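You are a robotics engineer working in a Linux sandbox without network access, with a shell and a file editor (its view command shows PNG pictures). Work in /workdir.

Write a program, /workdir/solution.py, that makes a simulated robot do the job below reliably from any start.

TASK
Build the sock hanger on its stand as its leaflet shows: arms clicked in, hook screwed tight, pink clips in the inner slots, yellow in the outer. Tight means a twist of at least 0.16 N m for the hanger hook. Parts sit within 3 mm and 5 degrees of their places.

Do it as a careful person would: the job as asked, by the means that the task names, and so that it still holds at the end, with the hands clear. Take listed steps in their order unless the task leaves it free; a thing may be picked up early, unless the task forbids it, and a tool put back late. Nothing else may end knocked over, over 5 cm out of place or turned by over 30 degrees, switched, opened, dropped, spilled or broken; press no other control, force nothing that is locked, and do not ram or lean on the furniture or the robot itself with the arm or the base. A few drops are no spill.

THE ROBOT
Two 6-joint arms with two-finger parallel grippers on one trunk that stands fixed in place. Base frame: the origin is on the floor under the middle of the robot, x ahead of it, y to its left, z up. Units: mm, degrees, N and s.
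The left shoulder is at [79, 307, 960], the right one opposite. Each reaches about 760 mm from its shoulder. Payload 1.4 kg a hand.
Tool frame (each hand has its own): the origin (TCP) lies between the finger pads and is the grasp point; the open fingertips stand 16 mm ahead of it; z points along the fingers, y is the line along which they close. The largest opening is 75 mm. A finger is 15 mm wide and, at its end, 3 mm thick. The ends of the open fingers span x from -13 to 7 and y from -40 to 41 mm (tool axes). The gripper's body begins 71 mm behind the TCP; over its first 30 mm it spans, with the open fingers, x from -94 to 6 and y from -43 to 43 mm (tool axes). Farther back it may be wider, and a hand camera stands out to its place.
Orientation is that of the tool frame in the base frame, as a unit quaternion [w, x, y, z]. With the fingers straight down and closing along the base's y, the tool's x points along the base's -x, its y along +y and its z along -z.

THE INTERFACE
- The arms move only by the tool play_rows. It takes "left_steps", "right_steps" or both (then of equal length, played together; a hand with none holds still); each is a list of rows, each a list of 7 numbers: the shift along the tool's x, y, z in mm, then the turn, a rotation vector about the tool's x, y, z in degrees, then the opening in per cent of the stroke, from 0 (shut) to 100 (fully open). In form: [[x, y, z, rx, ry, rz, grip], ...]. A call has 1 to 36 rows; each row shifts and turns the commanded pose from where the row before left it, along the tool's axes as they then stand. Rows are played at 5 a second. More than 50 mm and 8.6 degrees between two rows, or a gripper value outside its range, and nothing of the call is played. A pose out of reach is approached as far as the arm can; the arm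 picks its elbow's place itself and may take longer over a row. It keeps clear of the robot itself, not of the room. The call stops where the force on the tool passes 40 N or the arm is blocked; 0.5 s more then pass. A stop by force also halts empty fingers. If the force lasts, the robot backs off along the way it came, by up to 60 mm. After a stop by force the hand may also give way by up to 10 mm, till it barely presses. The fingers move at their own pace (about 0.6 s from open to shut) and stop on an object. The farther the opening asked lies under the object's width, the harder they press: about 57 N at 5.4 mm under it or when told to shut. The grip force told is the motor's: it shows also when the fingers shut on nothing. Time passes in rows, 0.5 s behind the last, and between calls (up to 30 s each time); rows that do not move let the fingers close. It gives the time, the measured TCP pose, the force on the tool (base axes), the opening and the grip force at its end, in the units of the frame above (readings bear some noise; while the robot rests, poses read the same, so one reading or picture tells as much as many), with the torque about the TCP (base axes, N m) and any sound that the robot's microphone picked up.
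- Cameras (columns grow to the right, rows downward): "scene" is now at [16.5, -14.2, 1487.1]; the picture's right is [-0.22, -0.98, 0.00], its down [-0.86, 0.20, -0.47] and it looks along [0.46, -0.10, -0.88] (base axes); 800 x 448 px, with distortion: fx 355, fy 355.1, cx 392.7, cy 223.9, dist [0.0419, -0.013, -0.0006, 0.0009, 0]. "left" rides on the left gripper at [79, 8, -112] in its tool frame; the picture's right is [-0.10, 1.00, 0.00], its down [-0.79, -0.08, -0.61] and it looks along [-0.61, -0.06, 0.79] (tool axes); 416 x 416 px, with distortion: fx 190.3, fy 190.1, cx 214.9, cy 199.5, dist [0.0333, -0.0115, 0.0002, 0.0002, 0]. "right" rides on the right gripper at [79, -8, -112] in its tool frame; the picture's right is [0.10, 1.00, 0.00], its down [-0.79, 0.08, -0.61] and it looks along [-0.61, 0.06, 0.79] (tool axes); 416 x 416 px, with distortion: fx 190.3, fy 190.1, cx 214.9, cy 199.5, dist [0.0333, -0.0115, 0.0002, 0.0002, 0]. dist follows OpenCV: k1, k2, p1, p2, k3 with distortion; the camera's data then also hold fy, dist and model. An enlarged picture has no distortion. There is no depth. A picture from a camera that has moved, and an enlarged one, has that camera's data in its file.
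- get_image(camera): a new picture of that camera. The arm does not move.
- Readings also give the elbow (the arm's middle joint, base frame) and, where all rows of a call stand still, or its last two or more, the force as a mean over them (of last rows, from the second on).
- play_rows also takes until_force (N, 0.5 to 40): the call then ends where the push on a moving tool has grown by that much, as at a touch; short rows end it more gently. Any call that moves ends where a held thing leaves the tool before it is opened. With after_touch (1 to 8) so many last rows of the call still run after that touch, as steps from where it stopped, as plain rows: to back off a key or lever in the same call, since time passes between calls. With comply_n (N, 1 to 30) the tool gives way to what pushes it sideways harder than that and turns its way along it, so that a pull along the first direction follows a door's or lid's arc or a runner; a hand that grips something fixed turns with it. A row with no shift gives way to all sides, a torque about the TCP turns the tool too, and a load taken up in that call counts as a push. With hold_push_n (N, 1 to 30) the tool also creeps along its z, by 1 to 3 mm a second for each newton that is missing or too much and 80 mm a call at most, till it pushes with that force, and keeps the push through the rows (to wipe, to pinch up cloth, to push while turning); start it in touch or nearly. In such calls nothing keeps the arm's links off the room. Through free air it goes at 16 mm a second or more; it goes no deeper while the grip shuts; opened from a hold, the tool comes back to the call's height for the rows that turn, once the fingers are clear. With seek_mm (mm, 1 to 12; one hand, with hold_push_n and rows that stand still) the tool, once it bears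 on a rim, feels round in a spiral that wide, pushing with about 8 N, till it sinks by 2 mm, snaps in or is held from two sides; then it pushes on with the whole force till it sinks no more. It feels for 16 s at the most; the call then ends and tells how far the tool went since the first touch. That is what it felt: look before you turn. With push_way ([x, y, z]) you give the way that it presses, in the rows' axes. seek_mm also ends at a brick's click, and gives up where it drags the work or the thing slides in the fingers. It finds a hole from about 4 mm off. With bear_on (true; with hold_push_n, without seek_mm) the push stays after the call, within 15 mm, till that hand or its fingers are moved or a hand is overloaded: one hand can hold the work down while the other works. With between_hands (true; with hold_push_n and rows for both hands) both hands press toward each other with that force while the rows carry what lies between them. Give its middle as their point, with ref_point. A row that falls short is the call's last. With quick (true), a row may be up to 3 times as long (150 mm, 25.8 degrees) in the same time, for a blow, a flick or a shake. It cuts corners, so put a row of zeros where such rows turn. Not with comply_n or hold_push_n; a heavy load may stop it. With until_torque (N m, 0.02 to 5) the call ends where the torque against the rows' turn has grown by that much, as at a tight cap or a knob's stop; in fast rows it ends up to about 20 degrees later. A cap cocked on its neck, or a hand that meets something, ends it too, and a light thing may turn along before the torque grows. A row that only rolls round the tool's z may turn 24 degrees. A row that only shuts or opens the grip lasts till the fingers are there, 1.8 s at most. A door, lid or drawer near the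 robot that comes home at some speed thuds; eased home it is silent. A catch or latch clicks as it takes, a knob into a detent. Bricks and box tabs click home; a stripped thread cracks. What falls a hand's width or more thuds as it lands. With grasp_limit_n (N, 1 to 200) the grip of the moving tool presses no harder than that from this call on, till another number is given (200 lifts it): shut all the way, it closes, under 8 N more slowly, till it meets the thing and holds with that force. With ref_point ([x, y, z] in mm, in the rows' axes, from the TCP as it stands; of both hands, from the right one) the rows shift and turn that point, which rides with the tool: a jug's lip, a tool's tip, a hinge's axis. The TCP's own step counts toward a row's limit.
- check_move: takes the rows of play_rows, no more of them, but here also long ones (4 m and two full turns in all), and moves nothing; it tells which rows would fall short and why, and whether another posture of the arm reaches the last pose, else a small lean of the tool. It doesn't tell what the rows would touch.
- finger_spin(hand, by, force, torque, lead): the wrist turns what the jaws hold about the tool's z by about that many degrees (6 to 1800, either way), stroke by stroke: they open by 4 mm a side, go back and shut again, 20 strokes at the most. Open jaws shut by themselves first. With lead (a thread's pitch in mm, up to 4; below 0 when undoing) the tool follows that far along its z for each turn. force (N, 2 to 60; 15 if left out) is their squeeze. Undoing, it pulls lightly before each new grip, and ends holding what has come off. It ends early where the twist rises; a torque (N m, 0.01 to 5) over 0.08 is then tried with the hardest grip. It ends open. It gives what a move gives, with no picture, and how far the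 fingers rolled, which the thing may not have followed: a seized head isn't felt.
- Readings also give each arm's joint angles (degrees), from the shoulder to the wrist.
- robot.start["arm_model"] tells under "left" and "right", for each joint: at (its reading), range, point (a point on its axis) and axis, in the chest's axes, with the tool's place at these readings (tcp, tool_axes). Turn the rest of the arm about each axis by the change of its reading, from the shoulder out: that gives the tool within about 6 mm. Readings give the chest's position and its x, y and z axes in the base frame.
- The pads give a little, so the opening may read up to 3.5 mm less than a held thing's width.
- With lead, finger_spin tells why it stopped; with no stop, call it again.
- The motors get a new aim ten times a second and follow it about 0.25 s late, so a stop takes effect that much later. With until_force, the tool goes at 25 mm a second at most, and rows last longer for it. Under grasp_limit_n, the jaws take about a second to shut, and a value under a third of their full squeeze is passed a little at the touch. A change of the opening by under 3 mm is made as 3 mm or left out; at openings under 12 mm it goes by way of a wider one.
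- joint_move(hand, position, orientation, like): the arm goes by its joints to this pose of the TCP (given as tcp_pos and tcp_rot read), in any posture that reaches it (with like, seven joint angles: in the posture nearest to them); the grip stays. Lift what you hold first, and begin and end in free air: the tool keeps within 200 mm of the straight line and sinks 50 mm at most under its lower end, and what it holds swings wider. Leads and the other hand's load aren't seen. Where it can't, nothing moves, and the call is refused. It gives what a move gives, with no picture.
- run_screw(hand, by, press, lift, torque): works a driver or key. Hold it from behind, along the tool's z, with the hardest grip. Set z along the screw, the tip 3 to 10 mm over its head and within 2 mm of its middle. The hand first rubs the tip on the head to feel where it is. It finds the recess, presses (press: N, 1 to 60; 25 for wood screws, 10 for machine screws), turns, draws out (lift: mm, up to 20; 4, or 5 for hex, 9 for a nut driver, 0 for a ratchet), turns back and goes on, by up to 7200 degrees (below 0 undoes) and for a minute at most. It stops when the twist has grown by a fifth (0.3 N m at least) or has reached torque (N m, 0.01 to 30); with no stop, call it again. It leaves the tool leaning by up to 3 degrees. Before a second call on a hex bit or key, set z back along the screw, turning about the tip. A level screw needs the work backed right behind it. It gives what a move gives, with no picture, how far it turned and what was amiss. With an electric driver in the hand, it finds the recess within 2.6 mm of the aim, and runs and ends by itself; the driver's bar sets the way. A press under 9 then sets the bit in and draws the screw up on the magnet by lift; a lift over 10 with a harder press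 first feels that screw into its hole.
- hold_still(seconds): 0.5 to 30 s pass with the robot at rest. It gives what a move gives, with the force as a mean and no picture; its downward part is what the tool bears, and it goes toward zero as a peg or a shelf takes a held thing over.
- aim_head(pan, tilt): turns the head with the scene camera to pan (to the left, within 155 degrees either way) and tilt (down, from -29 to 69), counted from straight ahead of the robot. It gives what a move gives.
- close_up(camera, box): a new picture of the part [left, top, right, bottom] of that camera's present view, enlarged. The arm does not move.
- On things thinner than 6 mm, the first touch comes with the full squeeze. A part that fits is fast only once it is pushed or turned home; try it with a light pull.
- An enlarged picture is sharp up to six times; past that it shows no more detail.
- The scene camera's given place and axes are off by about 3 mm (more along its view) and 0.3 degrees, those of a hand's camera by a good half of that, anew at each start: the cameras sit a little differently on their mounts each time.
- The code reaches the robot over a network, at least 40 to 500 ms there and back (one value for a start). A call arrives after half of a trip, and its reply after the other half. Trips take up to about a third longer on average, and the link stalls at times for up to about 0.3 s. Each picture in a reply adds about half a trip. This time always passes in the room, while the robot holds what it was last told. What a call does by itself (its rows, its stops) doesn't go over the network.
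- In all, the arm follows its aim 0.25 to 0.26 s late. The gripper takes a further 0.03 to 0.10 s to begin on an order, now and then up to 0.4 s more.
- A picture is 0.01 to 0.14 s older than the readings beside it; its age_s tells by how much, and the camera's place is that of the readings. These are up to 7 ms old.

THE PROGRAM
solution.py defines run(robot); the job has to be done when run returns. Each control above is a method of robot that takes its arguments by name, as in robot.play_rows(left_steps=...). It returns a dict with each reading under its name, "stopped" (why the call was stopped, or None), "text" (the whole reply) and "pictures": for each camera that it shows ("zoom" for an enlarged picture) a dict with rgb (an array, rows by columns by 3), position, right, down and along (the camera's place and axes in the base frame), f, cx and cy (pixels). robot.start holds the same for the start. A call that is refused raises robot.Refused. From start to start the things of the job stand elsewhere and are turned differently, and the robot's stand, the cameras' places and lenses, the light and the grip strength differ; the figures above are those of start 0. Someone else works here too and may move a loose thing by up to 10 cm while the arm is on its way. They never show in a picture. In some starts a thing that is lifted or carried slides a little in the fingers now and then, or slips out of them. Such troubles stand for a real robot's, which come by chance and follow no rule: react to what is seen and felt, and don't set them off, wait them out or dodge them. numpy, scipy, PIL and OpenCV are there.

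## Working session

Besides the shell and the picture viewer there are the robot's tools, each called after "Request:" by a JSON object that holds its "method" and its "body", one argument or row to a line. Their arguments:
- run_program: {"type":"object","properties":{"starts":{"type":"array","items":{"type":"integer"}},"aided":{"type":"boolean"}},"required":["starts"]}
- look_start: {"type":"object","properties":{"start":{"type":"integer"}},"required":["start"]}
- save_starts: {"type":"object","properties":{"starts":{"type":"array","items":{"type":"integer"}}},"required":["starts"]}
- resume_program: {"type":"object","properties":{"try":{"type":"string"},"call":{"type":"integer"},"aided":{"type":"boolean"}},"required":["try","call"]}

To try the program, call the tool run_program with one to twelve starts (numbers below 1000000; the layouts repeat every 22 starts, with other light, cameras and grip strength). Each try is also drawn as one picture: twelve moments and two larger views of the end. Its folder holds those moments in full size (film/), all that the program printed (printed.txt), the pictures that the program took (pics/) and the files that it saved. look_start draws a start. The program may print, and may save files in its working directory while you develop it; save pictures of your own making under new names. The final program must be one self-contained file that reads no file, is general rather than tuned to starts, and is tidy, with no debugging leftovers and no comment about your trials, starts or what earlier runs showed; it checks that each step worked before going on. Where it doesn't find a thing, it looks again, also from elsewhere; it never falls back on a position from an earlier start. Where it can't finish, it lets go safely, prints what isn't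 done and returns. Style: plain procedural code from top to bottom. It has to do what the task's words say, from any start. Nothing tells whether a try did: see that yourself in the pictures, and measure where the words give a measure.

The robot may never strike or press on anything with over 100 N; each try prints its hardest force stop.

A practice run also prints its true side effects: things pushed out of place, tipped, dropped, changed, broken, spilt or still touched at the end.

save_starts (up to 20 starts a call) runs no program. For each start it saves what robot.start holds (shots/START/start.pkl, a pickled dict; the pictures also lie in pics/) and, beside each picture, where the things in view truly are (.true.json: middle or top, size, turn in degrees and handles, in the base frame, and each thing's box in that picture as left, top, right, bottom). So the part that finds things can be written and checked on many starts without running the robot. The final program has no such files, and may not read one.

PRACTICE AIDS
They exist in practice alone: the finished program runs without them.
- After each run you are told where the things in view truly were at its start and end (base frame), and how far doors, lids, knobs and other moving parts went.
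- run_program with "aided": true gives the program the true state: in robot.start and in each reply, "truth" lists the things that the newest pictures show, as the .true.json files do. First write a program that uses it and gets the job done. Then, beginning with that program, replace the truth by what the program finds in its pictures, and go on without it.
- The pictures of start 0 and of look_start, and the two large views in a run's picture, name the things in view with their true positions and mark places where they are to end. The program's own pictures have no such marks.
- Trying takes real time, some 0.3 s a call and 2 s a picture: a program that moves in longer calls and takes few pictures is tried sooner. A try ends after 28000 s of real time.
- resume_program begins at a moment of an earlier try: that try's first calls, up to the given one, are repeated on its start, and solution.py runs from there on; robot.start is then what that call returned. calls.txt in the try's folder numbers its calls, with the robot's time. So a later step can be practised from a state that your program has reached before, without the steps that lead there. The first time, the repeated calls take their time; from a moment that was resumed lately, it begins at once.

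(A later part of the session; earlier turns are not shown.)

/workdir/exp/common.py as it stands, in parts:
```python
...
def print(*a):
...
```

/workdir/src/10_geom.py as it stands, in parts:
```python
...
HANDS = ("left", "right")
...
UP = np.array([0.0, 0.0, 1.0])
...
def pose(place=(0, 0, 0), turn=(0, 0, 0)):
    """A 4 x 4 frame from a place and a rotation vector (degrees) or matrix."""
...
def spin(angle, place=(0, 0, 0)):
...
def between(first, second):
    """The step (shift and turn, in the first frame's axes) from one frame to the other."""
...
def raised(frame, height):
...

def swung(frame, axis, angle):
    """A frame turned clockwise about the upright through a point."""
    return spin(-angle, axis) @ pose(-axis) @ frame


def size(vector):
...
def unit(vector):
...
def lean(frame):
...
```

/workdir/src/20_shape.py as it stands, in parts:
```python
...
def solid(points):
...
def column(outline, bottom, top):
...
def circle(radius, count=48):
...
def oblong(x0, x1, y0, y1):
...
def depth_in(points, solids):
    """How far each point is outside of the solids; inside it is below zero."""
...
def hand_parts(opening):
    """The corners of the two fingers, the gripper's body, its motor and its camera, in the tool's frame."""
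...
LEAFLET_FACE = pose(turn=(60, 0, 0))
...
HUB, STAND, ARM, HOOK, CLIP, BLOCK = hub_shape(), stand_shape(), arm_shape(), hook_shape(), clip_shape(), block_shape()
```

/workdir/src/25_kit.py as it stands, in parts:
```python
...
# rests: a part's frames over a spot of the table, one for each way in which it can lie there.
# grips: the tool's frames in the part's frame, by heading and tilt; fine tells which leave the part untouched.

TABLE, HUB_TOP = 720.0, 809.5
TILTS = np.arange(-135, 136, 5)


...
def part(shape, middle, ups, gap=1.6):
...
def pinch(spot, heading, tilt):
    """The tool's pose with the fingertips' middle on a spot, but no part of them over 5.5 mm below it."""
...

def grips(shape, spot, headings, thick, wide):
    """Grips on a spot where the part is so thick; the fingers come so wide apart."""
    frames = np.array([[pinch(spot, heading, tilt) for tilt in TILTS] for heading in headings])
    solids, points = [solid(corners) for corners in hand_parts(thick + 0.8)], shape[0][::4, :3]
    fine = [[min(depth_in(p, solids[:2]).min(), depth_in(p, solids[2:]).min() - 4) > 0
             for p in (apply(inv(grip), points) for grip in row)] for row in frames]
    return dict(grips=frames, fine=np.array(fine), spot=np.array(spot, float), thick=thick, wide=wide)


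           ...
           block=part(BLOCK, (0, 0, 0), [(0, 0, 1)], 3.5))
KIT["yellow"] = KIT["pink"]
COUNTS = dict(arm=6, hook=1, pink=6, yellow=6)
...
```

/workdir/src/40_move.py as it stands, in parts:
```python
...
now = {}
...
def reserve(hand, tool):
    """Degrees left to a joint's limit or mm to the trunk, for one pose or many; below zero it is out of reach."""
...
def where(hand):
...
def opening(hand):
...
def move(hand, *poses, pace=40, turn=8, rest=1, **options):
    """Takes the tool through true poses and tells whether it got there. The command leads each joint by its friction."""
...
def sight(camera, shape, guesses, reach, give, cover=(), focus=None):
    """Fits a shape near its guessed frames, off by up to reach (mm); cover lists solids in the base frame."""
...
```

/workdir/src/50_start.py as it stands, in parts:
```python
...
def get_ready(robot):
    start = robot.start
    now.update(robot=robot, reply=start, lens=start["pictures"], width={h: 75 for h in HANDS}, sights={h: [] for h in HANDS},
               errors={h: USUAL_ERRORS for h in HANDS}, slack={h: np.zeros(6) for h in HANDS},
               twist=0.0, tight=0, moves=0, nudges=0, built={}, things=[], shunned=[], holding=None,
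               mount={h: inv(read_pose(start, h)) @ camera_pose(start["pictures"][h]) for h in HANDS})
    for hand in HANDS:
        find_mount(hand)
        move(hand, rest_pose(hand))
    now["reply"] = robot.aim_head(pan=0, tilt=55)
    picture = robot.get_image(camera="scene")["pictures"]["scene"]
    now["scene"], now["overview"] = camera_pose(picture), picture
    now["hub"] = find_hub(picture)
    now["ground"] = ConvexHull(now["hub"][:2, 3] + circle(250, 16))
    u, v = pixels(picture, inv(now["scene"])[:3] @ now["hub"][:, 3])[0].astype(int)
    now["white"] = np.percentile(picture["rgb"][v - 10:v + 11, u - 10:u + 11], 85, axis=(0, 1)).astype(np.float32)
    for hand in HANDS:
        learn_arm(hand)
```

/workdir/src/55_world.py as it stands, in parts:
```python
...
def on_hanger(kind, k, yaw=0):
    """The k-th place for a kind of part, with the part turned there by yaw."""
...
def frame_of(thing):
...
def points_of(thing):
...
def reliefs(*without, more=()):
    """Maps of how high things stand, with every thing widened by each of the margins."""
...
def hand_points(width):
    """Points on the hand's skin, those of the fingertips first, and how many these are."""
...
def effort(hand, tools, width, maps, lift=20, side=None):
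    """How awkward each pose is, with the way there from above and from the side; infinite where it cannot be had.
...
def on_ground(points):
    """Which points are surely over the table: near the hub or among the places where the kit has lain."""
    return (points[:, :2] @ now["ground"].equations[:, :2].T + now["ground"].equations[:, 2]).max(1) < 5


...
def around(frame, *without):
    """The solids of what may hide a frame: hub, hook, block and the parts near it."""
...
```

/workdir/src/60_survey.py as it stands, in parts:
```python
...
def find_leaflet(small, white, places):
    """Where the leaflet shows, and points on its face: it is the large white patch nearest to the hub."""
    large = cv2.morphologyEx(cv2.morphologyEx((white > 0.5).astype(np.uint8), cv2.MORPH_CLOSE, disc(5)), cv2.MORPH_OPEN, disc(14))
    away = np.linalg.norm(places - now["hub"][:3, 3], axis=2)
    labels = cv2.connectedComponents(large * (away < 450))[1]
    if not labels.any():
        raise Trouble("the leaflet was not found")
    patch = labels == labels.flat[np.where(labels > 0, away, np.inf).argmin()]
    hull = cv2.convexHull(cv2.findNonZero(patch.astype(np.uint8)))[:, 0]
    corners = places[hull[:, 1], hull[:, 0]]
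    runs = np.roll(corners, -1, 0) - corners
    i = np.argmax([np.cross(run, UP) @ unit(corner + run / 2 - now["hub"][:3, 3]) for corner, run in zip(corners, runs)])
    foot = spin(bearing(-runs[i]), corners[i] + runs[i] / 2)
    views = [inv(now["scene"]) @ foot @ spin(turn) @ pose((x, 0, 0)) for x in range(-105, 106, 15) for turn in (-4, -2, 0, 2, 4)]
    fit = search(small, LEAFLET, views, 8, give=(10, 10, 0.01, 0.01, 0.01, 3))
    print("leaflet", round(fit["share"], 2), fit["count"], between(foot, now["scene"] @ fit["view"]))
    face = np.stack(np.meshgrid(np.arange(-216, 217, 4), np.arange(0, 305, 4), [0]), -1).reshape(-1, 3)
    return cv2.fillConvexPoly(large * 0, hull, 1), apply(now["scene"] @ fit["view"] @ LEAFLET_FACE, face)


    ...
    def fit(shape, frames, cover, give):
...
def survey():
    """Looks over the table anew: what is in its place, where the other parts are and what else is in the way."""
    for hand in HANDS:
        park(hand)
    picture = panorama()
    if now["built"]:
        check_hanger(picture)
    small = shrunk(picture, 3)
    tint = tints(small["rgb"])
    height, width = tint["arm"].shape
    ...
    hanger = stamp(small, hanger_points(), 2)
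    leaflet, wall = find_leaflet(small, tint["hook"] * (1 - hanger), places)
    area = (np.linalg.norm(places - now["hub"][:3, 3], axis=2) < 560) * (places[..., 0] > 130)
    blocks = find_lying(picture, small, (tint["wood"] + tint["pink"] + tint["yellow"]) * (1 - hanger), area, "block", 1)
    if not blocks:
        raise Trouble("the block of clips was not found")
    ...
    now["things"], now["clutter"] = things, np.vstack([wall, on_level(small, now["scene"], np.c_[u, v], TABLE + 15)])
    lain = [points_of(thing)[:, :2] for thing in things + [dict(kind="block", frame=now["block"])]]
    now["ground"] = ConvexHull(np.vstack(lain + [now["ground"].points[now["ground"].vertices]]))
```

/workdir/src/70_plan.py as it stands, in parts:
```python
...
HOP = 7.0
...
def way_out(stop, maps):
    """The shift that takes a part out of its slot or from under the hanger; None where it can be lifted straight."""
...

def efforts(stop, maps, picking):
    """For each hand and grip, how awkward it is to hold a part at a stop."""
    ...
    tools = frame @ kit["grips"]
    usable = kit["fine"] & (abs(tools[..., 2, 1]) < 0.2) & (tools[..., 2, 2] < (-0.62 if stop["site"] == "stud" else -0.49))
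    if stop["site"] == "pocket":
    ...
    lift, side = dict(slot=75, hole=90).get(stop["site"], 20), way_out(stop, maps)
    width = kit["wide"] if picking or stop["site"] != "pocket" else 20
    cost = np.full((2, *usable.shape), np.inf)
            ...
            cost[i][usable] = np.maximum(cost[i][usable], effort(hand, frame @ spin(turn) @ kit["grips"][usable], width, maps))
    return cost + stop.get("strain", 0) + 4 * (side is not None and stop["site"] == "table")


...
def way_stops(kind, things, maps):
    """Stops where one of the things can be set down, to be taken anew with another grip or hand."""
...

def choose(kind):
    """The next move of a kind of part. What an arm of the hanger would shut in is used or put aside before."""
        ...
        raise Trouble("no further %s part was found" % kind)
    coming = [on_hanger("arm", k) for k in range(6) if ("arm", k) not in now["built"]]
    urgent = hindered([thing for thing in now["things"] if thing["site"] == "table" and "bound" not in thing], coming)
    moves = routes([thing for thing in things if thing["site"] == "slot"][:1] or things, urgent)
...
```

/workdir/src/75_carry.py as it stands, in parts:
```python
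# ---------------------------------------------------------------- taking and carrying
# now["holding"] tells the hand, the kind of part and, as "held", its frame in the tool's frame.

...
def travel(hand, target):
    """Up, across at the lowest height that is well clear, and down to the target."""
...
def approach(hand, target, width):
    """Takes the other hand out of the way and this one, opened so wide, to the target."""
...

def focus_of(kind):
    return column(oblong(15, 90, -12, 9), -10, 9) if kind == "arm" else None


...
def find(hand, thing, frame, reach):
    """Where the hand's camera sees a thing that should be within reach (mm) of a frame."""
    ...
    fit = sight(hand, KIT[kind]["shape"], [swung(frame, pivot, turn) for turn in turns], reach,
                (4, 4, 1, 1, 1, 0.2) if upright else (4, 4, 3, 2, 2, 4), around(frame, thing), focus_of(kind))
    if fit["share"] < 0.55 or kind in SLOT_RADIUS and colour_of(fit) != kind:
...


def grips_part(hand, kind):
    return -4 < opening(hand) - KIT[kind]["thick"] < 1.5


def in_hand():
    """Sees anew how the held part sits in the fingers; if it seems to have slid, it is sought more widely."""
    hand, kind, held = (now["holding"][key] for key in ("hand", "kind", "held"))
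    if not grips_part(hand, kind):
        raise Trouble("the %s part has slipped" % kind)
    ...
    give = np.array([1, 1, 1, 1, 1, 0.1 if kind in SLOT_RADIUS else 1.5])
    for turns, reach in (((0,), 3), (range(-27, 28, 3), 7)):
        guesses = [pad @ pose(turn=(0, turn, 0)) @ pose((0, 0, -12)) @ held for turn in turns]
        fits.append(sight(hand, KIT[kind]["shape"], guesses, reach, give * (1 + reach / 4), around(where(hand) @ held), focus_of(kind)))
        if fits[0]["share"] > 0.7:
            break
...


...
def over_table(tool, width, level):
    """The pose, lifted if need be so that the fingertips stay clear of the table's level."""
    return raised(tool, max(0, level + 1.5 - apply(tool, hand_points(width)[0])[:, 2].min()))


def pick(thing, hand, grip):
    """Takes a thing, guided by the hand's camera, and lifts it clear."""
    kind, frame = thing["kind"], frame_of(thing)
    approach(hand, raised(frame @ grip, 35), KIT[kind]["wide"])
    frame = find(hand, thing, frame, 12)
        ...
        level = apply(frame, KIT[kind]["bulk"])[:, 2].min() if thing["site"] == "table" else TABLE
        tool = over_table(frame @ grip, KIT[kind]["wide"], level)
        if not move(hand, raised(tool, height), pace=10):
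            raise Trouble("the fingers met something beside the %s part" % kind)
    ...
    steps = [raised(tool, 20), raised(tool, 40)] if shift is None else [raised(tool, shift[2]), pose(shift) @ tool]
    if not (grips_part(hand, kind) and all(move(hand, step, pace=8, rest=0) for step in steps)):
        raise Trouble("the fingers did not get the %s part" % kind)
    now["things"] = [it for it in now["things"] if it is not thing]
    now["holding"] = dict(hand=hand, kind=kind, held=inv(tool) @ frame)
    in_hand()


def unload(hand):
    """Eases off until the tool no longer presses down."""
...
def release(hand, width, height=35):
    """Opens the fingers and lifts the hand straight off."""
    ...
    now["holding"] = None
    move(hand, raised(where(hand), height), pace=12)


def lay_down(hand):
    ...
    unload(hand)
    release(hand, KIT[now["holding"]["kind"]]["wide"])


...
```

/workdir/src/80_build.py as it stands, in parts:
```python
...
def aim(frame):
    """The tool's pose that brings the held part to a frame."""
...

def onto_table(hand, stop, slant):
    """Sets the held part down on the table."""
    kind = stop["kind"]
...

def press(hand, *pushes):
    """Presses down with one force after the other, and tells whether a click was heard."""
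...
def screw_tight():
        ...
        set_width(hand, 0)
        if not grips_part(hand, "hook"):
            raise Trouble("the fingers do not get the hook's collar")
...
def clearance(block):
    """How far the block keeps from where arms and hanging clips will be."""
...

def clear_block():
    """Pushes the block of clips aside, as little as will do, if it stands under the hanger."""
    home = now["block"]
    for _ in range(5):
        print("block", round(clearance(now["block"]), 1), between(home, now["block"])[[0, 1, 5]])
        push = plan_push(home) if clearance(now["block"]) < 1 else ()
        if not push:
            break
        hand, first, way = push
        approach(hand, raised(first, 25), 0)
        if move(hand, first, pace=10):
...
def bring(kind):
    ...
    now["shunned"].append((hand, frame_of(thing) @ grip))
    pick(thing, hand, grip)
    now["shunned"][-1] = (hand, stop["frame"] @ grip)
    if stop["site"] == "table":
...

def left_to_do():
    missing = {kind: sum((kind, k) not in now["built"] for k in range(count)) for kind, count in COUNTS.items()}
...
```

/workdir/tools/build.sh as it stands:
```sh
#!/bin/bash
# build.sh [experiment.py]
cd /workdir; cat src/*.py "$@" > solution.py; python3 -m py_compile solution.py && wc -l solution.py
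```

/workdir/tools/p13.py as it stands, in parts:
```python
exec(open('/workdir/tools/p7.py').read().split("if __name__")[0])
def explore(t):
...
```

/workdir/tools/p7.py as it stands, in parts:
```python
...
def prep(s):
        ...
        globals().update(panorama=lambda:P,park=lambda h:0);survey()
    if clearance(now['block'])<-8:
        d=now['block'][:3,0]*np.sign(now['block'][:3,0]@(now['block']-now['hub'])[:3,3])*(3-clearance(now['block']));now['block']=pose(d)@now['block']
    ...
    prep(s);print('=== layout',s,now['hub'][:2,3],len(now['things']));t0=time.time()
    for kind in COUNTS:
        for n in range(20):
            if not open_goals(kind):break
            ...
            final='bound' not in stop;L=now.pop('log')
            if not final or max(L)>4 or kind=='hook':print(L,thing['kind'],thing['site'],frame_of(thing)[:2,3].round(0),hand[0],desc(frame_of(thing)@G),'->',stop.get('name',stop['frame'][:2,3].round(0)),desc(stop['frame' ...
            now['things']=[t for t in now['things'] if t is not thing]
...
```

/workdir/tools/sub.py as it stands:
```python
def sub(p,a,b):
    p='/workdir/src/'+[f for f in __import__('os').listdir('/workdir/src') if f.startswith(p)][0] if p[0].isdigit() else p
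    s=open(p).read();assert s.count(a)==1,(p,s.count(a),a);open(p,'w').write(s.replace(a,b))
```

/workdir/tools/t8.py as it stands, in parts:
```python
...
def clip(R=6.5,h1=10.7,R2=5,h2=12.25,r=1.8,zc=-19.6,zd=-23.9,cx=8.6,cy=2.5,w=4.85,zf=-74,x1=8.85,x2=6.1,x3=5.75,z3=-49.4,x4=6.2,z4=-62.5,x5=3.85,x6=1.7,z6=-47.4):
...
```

```bash
cd /workdir; cp -r src /tmp/src_before_fetch; python3 - <<'E'
import sys;sys.path.insert(0,'tools')
from sub import sub
sub('10','''def swung(frame''','''def backed(tool, distance):
    """A tool's pose drawn up by a distance, in the plane between its fingers."""
    return pose(unit(UP - tool[:3, 1] * tool[2, 1]) * distance) @ tool


def swung(frame''')
s=open('src/25_kit.py').read()
a=s.index("def grips(shape");b=s.index('KIT["yellow"]')
s=s[:a]+'''def untouched(shape, frames, width):
    """For each grip, whether the hand, opened so wide, is clear of the part."""
    solids, points = [solid(corners) for corners in hand_parts(width)], shape[0][::4, :3]
    return np.array([min(depth_in(p, solids[:2]).min(), depth_in(p, solids[2:]).min() - 4) > 0
                     for p in (apply(inv(grip), points) for grip in frames)])


def grips(shape, spot, headings, thick, wide):
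    """Grips on a spot where the part is so thick; the fingers come so wide apart."""
    frames = np.array([[pinch(spot, heading, tilt) for tilt in TILTS] for heading in headings])
    return dict(grips=frames, fine=np.array([untouched(shape, row, thick + 0.8) for row in frames]),
                spot=np.array(spot, float), thick=(thick - 4, thick + 1.5), wide=wide)


def odd_grips(shape, spots):
    """Grips from all round on thin stretches that run along the part's x."""
    frames = np.array([pose(spot, (roll, 0, 0)) @ pinch((0, 0, 1.5), heading, tilt) for spot in spots
                       for roll in range(0, 360, 15) for heading in (0, 180) for tilt in range(-45, 61, 15)])
    return frames[untouched(shape, frames, ODD_THICK[1]) & untouched(shape, frames, ODD_WIDE)]


KIT = dict(arm=dict(part(ARM, (75, 0, 0), [(0, 0, 1, 7.2), (-0.098, 0, 1), (0, 0, -1), (0, 1, 0), (0, -1, 0)]),
                    **grips(ARM, (27, 0, 8.3), (0, 180), 12, 28), odd=odd_grips(ARM, [(x, 0, 4.5) for x in (27, 50, 100)])),
           hook=dict(part(HOOK, (0, 0, 10), [(0, 0, 1), (0.29, -0.94, -0.19), (0.29, 0.94, -0.19)]),
                     **grips(HOOK, (0, 0, 8.2), range(0, 360, 10), 38, 64), odd=odd_grips(HOOK, [(0, 0, 71.5)])),
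           pink=dict(part(CLIP, (0, 0, -30), [(0, 1, -0.02), (1, 0, -0.07)]),
                     **grips(CLIP, (0, 0, 8.2), range(0, 360, 10), 13, 30)),
           block=part(BLOCK, (0, 0, 0), [(0, 0, 1)], 3.5))
'''+s[b:]
s=s.replace("TILTS = np.arange(-135, 136, 5)\n","TILTS = np.arange(-160, 161, 5)\nODD_THICK, ODD_WIDE = (3, 17), 27\n")
s=s.replace("fine tells which leave the part untouched.\n","fine tells which leave the part untouched.\n# odd: grips that only serve to move a part which lies awkwardly.\n")
open('src/25_kit.py','w').write(s)

sub('50','''    now["ground"] = ConvexHull(now["hub"][:2, 3] + circle(250, 16))
''','')
sub('55','''    """Which points are surely over the table: near the hub or among the places where the kit has lain."""
    return (points[:, :2] @ now["ground"].equations[:, :2].T + now["ground"].equations[:, 2]).max(1) < 5
''','''    """Which points are over the part of the table that belongs to the kit."""
    x, y, _ = apply(inv(now["table"]), points).T
    return (x > -300) & (x < 200) & (y > -290) & (y < 380)
''')
sub('60','''    lain = [points_of(thing)[:, :2] for thing in things + [dict(kind="block", frame=now["block"])]]
    now["ground"] = ConvexHull(np.vstack(lain + [now["ground"].points[now["ground"].vertices]]))
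''','')
sub('60','''    """Where the leaflet shows, and points on its face: it is the large white patch nearest to the hub."""''','''    """Where the leaflet shows, and its frame: it is the large white patch nearest to the hub."""''')
sub('60','''    print("leaflet", round(fit["share"], 2), fit["count"], between(foot, now["scene"] @ fit["view"]))
    face = np.stack(np.meshgrid(np.arange(-216, 217, 4), np.arange(0, 305, 4), [0]), -1).reshape(-1, 3)
    return cv2.fillConvexPoly(large * 0, hull, 1), apply(now["scene"] @ fit["view"] @ LEAFLET_FACE, face)
''','''    print("   leaflet", round(fit["share"], 2), fit["count"], between(foot, now["scene"] @ fit["view"]))
    return cv2.fillConvexPoly(large * 0, hull, 1), now["scene"] @ fit["view"]
''')
sub('60','''    leaflet, wall = find_leaflet(small, tint["hook"] * (1 - hanger), places)
''','''    leaflet, easel = find_leaflet(small, tint["hook"] * (1 - hanger), places)
    wall = apply(easel @ LEAFLET_FACE, np.stack(np.meshgrid(np.arange(-216, 217, 4), np.arange(0, 305, 4), [0]), -1).reshape(-1, 3))
    now["table"] = max((now["hub"] @ spin(30 + 60 * k) for k in range(6)), key=lambda frame: frame[:3, 0] @ easel[:3, 1])
''')

sub('70','''def efforts(stop, maps, picking):''','''def gape(stop):
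    """How wide the fingers come apart for a part at a stop."""
    return 50 if stop["kind"] == "hook" and lean(frame_of(stop)) > 45 else KIT[stop["kind"]]["wide"]


def rolling(tools):
    """How awkward it is that one finger stands lower than the other."""
    return (tools[..., 2, 1] / 0.4) ** 2


def efforts(stop, maps, picking):''')
sub('70',"(abs(tools[..., 2, 1]) < 0.2)","(rolling(tools) < 2.4)")
sub('70','''width = kit["wide"] if picking''','''width = gape(stop) if picking''')
sub('70','''    return cost + stop.get("strain", 0)''','''    return cost + rolling(tools) + stop.get("strain", 0)''')
sub('70','''def choose(kind):''','''def grounded(kind, frame, height=0):
    return raised(frame, TABLE + height - apply(frame, KIT[kind]["bulk"])[:, 2].min())


def fetch_move(thing):
    """The easiest way to lay a part down handier with an odd grip: cost, hand, grip and the frame in which to let go.

    An arm that is let go nearly upright rolls onto its feet; one on its back is first laid on its side."""
    kind, odd, maps = thing["kind"], KIT[thing["kind"]].get("odd", np.empty((0, 4, 4))), reliefs(thing)
    later = reliefs(thing, more=arms_to_come())
    rolls = (0, 12, -12, 24, -24) + (80, -80, 100, -100) * (lean(thing["frame"]) > 135) if kind == "arm" else (0,)
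    stops = [(stop["frame"], efforts(stop, later, True).min()) for stop in way_stops(kind, [thing], later) if stop["site"] == "table"]
    frames = np.array([grounded(kind, frame @ pose(turn=(roll, 0, 0)), 3) for frame, _ in stops for roll in rolls]).reshape(-1, 4, 4)
    landing = np.array([handy + min((roll / 15) ** 2, abs(roll) / 6) for _, handy in stops for roll in rolls])
    best, tools = (np.inf,), thing["frame"] @ odd
    for hand in HANDS:
        picks = effort(hand, tools, ODD_WIDE, maps, 20, way_out(thing, maps)) + rolling(tools) + (2 * odd[:, 1, 1] * odd[:, 2, 1]) ** 2
        for i in np.flatnonzero(picks < np.inf):
            ends = frames @ odd[i]
            total = picks[i] + landing + rolling(ends) + 2 * ends[:, 2, 2]
            rows = np.argsort(total + 100 * ((reserve(hand, ends) < 15) | (ends[:, 2, 2] > -0.3)))[:30]
            for row, cost in zip(rows, total[rows] + effort(hand, ends[rows], ODD_WIDE, maps)):
                best = min(best, (cost, hand, odd[i], frames[row]), key=lambda move_: move_[0])
    return best


def stranded():
    """The parts on the table that no usual grip takes on to their places."""
    return [thing for thing in now["things"] if thing["site"] == "table" and
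            (efforts(thing, reliefs(thing), True).min() > 8 or thing["kind"] == "arm" and lean(thing["frame"]) > 30)]


def arms_to_come():
    return [on_hanger("arm", k) for k in range(6) if ("arm", k) not in now["built"]]


def choose(kind):''')
sub('70','''    coming = [on_hanger("arm", k) for k in range(6) if ("arm", k) not in now["built"]]
''','''    coming = arms_to_come()
''')

sub('75','''def focus_of(kind):
    return column(oblong(15, 90, -12, 9), -10, 9) if kind == "arm" else None
''','''def focus_of(kind, hand, frame):
    """Of an arm, only the stretch near the fingers is looked at."""
    x = np.clip(apply(inv(frame) @ where(hand), (0, 0, 12))[0], 27, 100)
    return column(oblong(max(15, x - 60), min(136, x + 63), -12, 9), -10, 9) if kind == "arm" else None
''')
sub('75','''around(frame, thing), focus_of(kind))''','''around(frame, thing), focus_of(kind, hand, frame))''')
sub('75','''def grips_part(hand, kind):
    return -4 < opening(hand) - KIT[kind]["thick"] < 1.5
''','''def grips_part(hand, thick):
    return thick[0] < opening(hand) < thick[1]
''')
sub('75','''    hand, kind, held = (now["holding"][key] for key in ("hand", "kind", "held"))
    if not grips_part(hand, kind):''','''    hand, kind, held, thick = (now["holding"][key] for key in ("hand", "kind", "held", "thick"))
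    if not grips_part(hand, thick):''')
sub('75','''    for turns, reach in (((0,), 3), (range(-27, 28, 3), 7)):
        guesses = [pad @ pose(turn=(0, turn, 0)) @ pose((0, 0, -12)) @ held for turn in turns]
        fits.append(sight(hand, KIT[kind]["shape"], guesses, reach, give * (1 + reach / 4), around(where(hand) @ held), focus_of(kind)))
        if fits[0]["share"] > 0.7:''','''    slides = [(0, turn, 0) for turn in range(-27, 28, 3)] + [held[:3, 0] * turn for turn in range(-45, 46, 9) if thick == ODD_THICK]
    for turns, reach in (([(0, 0, 0)], 3), (slides, 7)):
        guesses = [pad @ pose(turn=turn) @ pose((0, 0, -12)) @ held for turn in turns]
        fits.append(sight(hand, KIT[kind]["shape"], guesses, reach, give * (1 + reach / 4), around(where(hand) @ held),
                          focus_of(kind, hand, where(hand) @ held)))
        if fits[0]["share"] > 0.7:''')
sub('75','''    return raised(tool, max(0, level + 1.5 - apply(tool, hand_points(width)[0])[:, 2].min()))''','''    return backed(tool, max(0, level + 1.5 - apply(tool, hand_points(width)[0])[:, 2].min()) / size(tool[:2, 1]))''')
sub('75','''def pick(thing, hand, grip):''','''def pick(thing, hand, grip, width, thick):''')
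sub('75','''    approach(hand, raised(frame @ grip, 35), KIT[kind]["wide"])''','''    approach(hand, backed(frame @ grip, 35), width)''')
sub('75','''over_table(frame @ grip, KIT[kind]["wide"], level)
        if not move(hand, raised(tool, height), pace=10):''','''over_table(frame @ grip, width, level)
        if not move(hand, backed(tool, height), pace=10):''')
sub('75',"if not (grips_part(hand, kind) and all(","if not (grips_part(hand, thick) and all(")
sub('75',"held=inv(tool) @ frame)","held=inv(tool) @ frame, thick=thick)")
sub('75',"    move(hand, raised(where(hand), height), pace=12)","    move(hand, backed(where(hand), height), pace=12)")
sub('75','''    release(hand, KIT[now["holding"]["kind"]]["wide"])''','''    release(hand, opening(hand) + 20)''')
sub('75','''# now["holding"] tells the hand, the kind of part and, as "held", its frame in the tool's frame.''','''# now["holding"] tells the hand, the kind of part, the openings that suit the grip and, as "held", the part's frame in the tool's.''')

s=open('src/80_build.py').read()
a=s.index("def onto_table(");b=s.index("def press(hand")
s=s[:a]+'''def set_down(hand, frame, slant, width):
    """Sets the held part down on the table."""
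    def tool():
        pivot = frame @ inv(now["holding"]["held"]) @ pose((0, 0, 12))
        return over_table(aim(grounded(now["holding"]["kind"], pivot @ pose(turn=(0, -slant, 0)) @ inv(pivot) @ frame)), width, TABLE)

    travel(hand, raised(tool(), 30))
    in_hand()
    move(hand, raised(tool(), 8), pace=10)
    move(hand, raised(tool(), -0.5), pace=3)
    unload(hand)
    release(hand, width)


'''+s[b:]
open('src/80_build.py','w').write(s)
sub('80','''        if not grips_part(hand, "hook"):''','''        if not grips_part(hand, KIT["hook"]["thick"]):''')
sub('80','''    pick(thing, hand, grip)
''','''    pick(thing, hand, grip, gape(thing), KIT[thing["kind"]]["thick"])
''')
sub('80','''        onto_table(hand, stop, slant)
''','''        set_down(hand, stop["frame"], slant, gape(stop))
        now["things"].append(stop)
        stop["frame"] = find(hand, stop, stop["frame"], 15)
''')
sub('80','''def left_to_do():''','''def fetch_stranded():
    """Lays the parts that lie far off or the wrong way up where they are handy."""
    while now["moves"] < 70:
        moves = [(*fetch_move(thing), thing) for thing in stranded()]
        if not any(move_[0] < np.inf for move_ in moves):
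            break
        cost, hand, grip, frame, thing = min(moves, key=lambda move_: move_[0])
        print(now["reply"]["clock"], "fetch", thing["kind"], thing["frame"][:3, 3].round(), round(lean(thing["frame"])), hand, round(cost, 1), "->", frame[:3, 3].round(), round(lean(frame)), apply(grip, (0, 0, 12)).round(), (thing["frame"] @ grip)[2, 1:3], (frame @ grip)[2, 1:3])
        now["moves"] += 1
        now["shunned"].append((hand, thing["frame"] @ grip))
        pick(thing, hand, grip, ODD_WIDE, ODD_THICK)
        set_down(hand, frame, 0, ODD_WIDE)
        now["shunned"].pop()
        survey()


def left_to_do():''')
sub('80','''    clear_block()
    for kind in COUNTS:''','''    clear_block()
    fetch_stranded()
    for kind in COUNTS:''')
sub('tools/p7.py',"    if clearance(now['block'])<-8:","""    if 'table' not in now:
        w=now['clutter'][:109*77].reshape(77,109,3);d=w[-1,0]-w[0,0];now['table']=max((now['hub']@spin(30+60*k) for k in range(6)),key=lambda f:f[:3,0]@d)
    if clearance(now['block'])<-8:""")
sub('tools/p7.py',"""    for kind in COUNTS:
        for n in range(20):""","""    for _ in range(5):
        mv=[(*fetch_move(t),t) for t in stranded()]
        if not mv:break
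        if min(m[0] for m in mv)==np.inf:print('NO FETCH',len(mv));break
        c,hand,G,F,t=min(mv,key=lambda m:m[0]);print('fetch',round(c,1),t['kind'],t['frame'][:2,3].round(),hand,apply(G,(0,0,12)).round(),(t['frame']@G)[2,1:3],'->',F[:2,3].round(),round(lean(F)),(F@G)[2,1:3],round(time.time()-t0));t['frame']=F
    for kind in COUNTS:
        for n in range(20):""")
sub('tools/p7.py',"if not final or max(L)>4 or kind=='hook':","if not final or max(L)>9 or kind=='hook':")
E
rm /tmp/sv*.pkl; (timeout 560 python3 tools/p7.py hook 0 2 5 10 > /tmp/o1.txt 2>&1 &  timeout 560 python3 tools/p7.py hook 12 16 18 11 > /tmp/o2.txt 2>&1; wait); cat /tmp/o1.txt /tmp/o2.txt | grep -v leaflet | sed 's/  */ /g;s/\. / /g;s/ table//' | cut -c1-170
```

```text
load 3.7 897
=== layout 0 [555.04 -68.97] 19
[11.0, 9.0, 0.0, 0.0, 0.4, 4.2] arm [301 200.] l -84/25 -> [ 310 -126.] 20/19 VIA
[10.6, 8.0, 4.2] arm [540 223.] l -265/-20 -> [470 306.] 20/-14 VIA
[8.0, 4.2] arm [492 218.] l -84/25 -> [293 34.] -100/19 VIA
[25.0] hook [618 105.] l -79/44 -> [280 -30.] -93/44 VIA
[9.8] hook [280 -30.] r 87/51 -> [280 -40.] -30/-50 15 VIA
[0.0] hook [280 -40.] r 80/30 -> ('hook', 0) 50/30 
23 s
=== layout 2 [605.34 -68.66] 19
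[11.1, 17.7, 0.2, 0.0, 5.6, 5.5] arm [537 175.] l -59/25 -> [330 174.] 20/19 VIA
[4.1, 10.7, 0.2, 0.0, 5.6, 4.4] arm [413 100.] r -239/45 -> ('arm', 4) 90/45 
[4.1, 0.2] arm [454 125.] l -59/25 -> [330 94.] 20/19 VIA
[10.7, 1.0, 4.4] arm [330 94.] r 20/44 -> ('arm', 5) -30/50 
[17.7, 1.0] arm [372 75.] r -239/30 -> ('arm', 3) 30/30 
[17.7, 7.3] hook [662 98.] l -40/44 -> [340 120.] -100/45 VIA
[17.7] arm [495 150.] l -59/25 -> [330 194.] 20/19 VIA
[10.7] arm [330 194.] r 20/39 -> ('arm', 1) 90/45 
[0.1] hook [340 120.] r 30/40 -> ('hook', 0) 60/40 
17 s
=== layout 5 [606.34 -20.51] 19
fetch -0.8 arm [611 281.] left [27 -0 6.] [ 0.27 -0.96] -> [327 54.] 6 [ 0.26 -0.96] 1
[11.2, 9.7, 0.1, 0.0, 8.0, 4.3] arm [536 35.] l 15/31 -> [ 327 -234.] -100/31 VIA
[4.2, 9.7, 0.1, 0.0, 8.0, 4.3] arm [ 327 -234.] r 80/39 -> ('arm', 0) 30/45 
[20.6, 1.2, 4.3] arm [373 245.] r -261/45 -> [ 457 -108.] -40/51 VIA
[13.4, 1.0, 4.3] arm [ 457 -108.] l -40/56 -> ('arm', 1) -90/50 
[8.0, 4.3] arm [517 267.] l -81/25 -> [353 -6.] -100/19 VIA
[23.8] hook [701 272.] l -101/6 -> [343 -89.] -67/7 VIA
[10.0] hook [343 -89.] l -73/51 -> [340 -80.] 50/-50 15 VIA
[0.2] hook [340 -80.] r 70/45 -> ('hook', 0) 60/45 
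27 s
=== layout 10 [ 520 -121.06] 19
fetch 0.9 arm [649 120.] left [100 -0 6.] [-0.27 -0.93] -> [347 -54.] 6 [-0.26 -0.9 ] 1
fetch 3.1 arm [689 93.] left [27 -1 6.] [-0.51 -0.75] -> [630 306.] 13 [-0.31 -0.77] 2
[2.0, 38.0] hook [696 -23.] r -3/49 -> [ 413 -367.] 43/48 VIA
[1.1, 1.7, 8.0] arm [530 201.] l 56/25 -> [283 -5.] -120/31 VIA
[16.8] hook [ 413 -367.] r 45/-21 -> [320 60.] 60/80 -30 VIA
[0.0] hook [320 60.] r 60/25 -> ('hook', 0) 25/25 
22 s
load 4.1 897
=== layout 12 [ 524.68 -124.65] 19
fetch -0.6 arm [667 22.] right [100 0 7.] [-0.01 -0.86] -> [450 -6.] 6 [ 0 -0.81] 9
fetch 5.0 hook [734 58.] left [ 0 2 72.] [-1 -0.01] -> [410 102.] 101 [ 0.19 -0.83] 15
[8.0, 0.2, 0.0, 0.0, 0.5, 4.4] arm [644 64.] r 29/45 -> [ 493 -286.] 80/51 VIA
[1.3, 0.2, 0.0, 0.0, 0.5, 1.3] arm [621 107.] l 29/35 -> [ 317 -305.] -60/41 VIA
[1.8, 8.0] arm [552 234.] l 29/25 -> [470 -26.] -20/31 VIA
[10.5] arm [572 313.] l -68/24 -> [297 45.] -120/24 VIA
[9.8] hook [410 102.] l 13/51 -> [320 40.] 70/-50 15 VIA
[0.0] hook [320 40.] r 40/25 -> ('hook', 0) 85/25 
32 s
=== layout 16 [551.43 -63.21] 19
[11.0, 9.6, 0.0, 0.0, 0.3, 4.2] arm [517 203.] l -71/25 -> [303 175.] 60/19 VIA
[11.0, 1.0, 4.2] arm [335 139.] r -251/25 -> [ 293 -334.] -80/31 VIA
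[8.0, 4.2] arm [426 171.] l -71/25 -> [ 293 -126.] -100/19 VIA
[24.7] hook [648 105.] l 50/3 -> [280 170.] -100/3 VIA
[9.8] hook [280 170.] l -93/51 -> [280 180.] 10/-50 15 VIA
[0.0] hook [280 180.] r 80/30 -> ('hook', 0) 50/30 
27 s
=== layout 18 [608.47 -65.27] 19
[11.1, 17.9, 0.2, 0.0, 5.7, 9.4] arm [516 38.] l 19/31 -> [ 327 -154.] -100/31 VIA
[4.2, 10.9, 0.2, 0.1, 5.7, 6.0] arm [ 327 -154.] r 80/39 -> ('arm', 1) 90/45 
[0.1, 9.4] arm [542 256.] l -95/49 -> ('arm', 5) -30/50 
[11.1, 1.2, 6.7] arm [494 261.] l -95/24 -> [325 -80.] 0/19 VIA
[11.6] arm [590 252.] l -95/19 -> [353 -6.] -100/14 VIA
[22.9] hook [654 210.] l 50/20 -> [340 -10.] -90/19 VIA
[9.9] hook [340 -10.] r 87/51 -> [ 340 -140.] -270/-50 15 VIA
[0.1] hook [ 340 -140.] r -40/40 -> ('hook', 0) 50/40 
26 s
=== layout 11 [601.61 -19.91] 19
[11.2, 1.1, 9.9] arm [498 285.] l 80/25 -> [ 327 -214.] -100/31 VIA
[4.2, 1.0, 9.9] arm [ 327 -214.] r 80/39 -> ('arm', 0) 30/45 
[1.2, 9.9] arm [403 301.] r 80/50 -> ('arm', 4) -270/50 
[12.0] arm [593 269.] l -100/-0 -> [457 28.] -140/-6 VIA
[11.2] hook [721 289.] l 7/47 -> [340 40.] 40/-55 20 VIA
[0.2] hook [340 40.] r -260/45 -> ('hook', 0) 50/45 
19 s
```

```bash
cd /workdir; python3 - <<'E'
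import sys;sys.path.insert(0,'tools')
from sub import sub
sub('70',"for step in circle(25, 8)]","for step in circle(45, 8)]")
sub('70','''    stops = [(stop["frame"], efforts(stop, later, True).min()) for stop in way_stops(kind, [thing], later) if stop["site"] == "table"]''',
'''    stops = [(stop["frame"], efforts(stop, later, True).min() + 2 * HOP * (lean(stop["frame"]) > 45))
             for stop in way_stops(kind, [thing], later) if stop["site"] == "table"]''')
sub('70','''    best, tools = (np.inf,), thing["frame"] @ odd
''','''    odd = odd[(thing["frame"] @ odd)[:, 2, 2] < -0.3]
    best, tools = (np.inf,), thing["frame"] @ odd
''')
E
(timeout 560 python3 tools/p7.py hook 2 21 > /tmp/o1.txt 2>&1 &  timeout 560 python3 tools/p7.py hook 12 1 > /tmp/o2.txt 2>&1; wait); cat /tmp/o1.txt /tmp/o2.txt | grep -v leaflet | sed 's/  */ /g;s/\. / /g;s/ table//' | cut -c1-170; tools/build.sh exp/common.py
```

```text
load 3.2 897
=== layout 2 [605.34 -68.66] 19
[11.1, 17.7, 0.2, 0.0, 5.6, 5.5] arm [537 175.] l -59/25 -> [303 112.] 40/19 VIA
[4.1, 10.7, 0.2, 0.0, 5.6, 5.5] arm [413 100.] r -239/45 -> ('arm', 4) 90/45 
[4.1, 0.2] arm [454 125.] l -59/25 -> [303 212.] 40/19 VIA
[10.7, 1.0, 5.6] arm [303 212.] r 40/44 -> ('arm', 5) -30/50 
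[17.7, 1.0] arm [372 75.] r -239/30 -> ('arm', 3) 30/30 
[17.7, 7.3] hook [662 98.] l -40/44 -> [360 140.] -100/45 VIA
[17.7] arm [495 150.] l -59/25 -> [403 75.] 60/19 VIA
[10.7] arm [403 75.] r 60/39 -> ('arm', 1) 90/45 
[0.1] hook [360 140.] r 20/40 -> ('hook', 0) 50/40 
16 s
=== layout 21 [609.54 -64.13] 19
[11.1, 19.2, 0.3, 0.0, 6.9, 4.4] arm [490 157.] l -87/25 -> [323 175.] 60/19 VIA
[4.1, 12.2, 0.3, 0.0, 6.9, 5.0] arm [323 175.] r 60/39 -> ('arm', 1) 90/45 
[11.1, 1.3, 7.2] arm [551 296.] l 9/20 -> [303 -72.] -40/19 VIA
[8.3] arm [538 160.] l -87/20 -> [397 -55.] -120/14 VIA
[5.2] hook [592 195.] l -76/49 -> ('hook', 0) -0/50 
6 s
load 3.2 897
=== layout 12 [ 524.68 -124.65] 19
fetch -0.6 arm [667 22.] right [100 0 7.] [-0.01 -0.86] -> [455 80.] 6 [ 0 -0.81] 9
fetch 7.6 hook [734 58.] left [ 0 2 73.] [-0.7 -0.51] -> [300 0.] 0 [-0.71 -0.5 ] 16
[8.0, 0.2, 0.0, 0.0, 0.5, 4.4] arm [621 107.] l 29/35 -> [363 -65.] -120/41 VIA
[1.1, 0.2, 0.0, 0.0, 0.5, 1.1] arm [644 64.] r 29/45 -> [ 513 -286.] 80/51 VIA
[1.0] hook [300 0.] r 50/20 -> ('hook', 0) 35/20 
20 s
=== layout 1 [547.64 99.31] 19
[3.3, 8.0, 8.2] arm [429 306.] l -43/25 -> [267 94.] -80/19 VIA
[3.3, 8.0] arm [331 200.] l -43/20 -> [467 434.] -80/14 VIA
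[13.8] arm [164 256.] l 33/-36 -> [267 354.] -80/-36 VIA
[12.1] hook [318 413.] l -44/-32 -> [360 360.] 60/70 -20 VIA
[0.0] hook [360 360.] l -50/25 -> ('hook', 0) 5/25 
17 s
1967 solution.py
```

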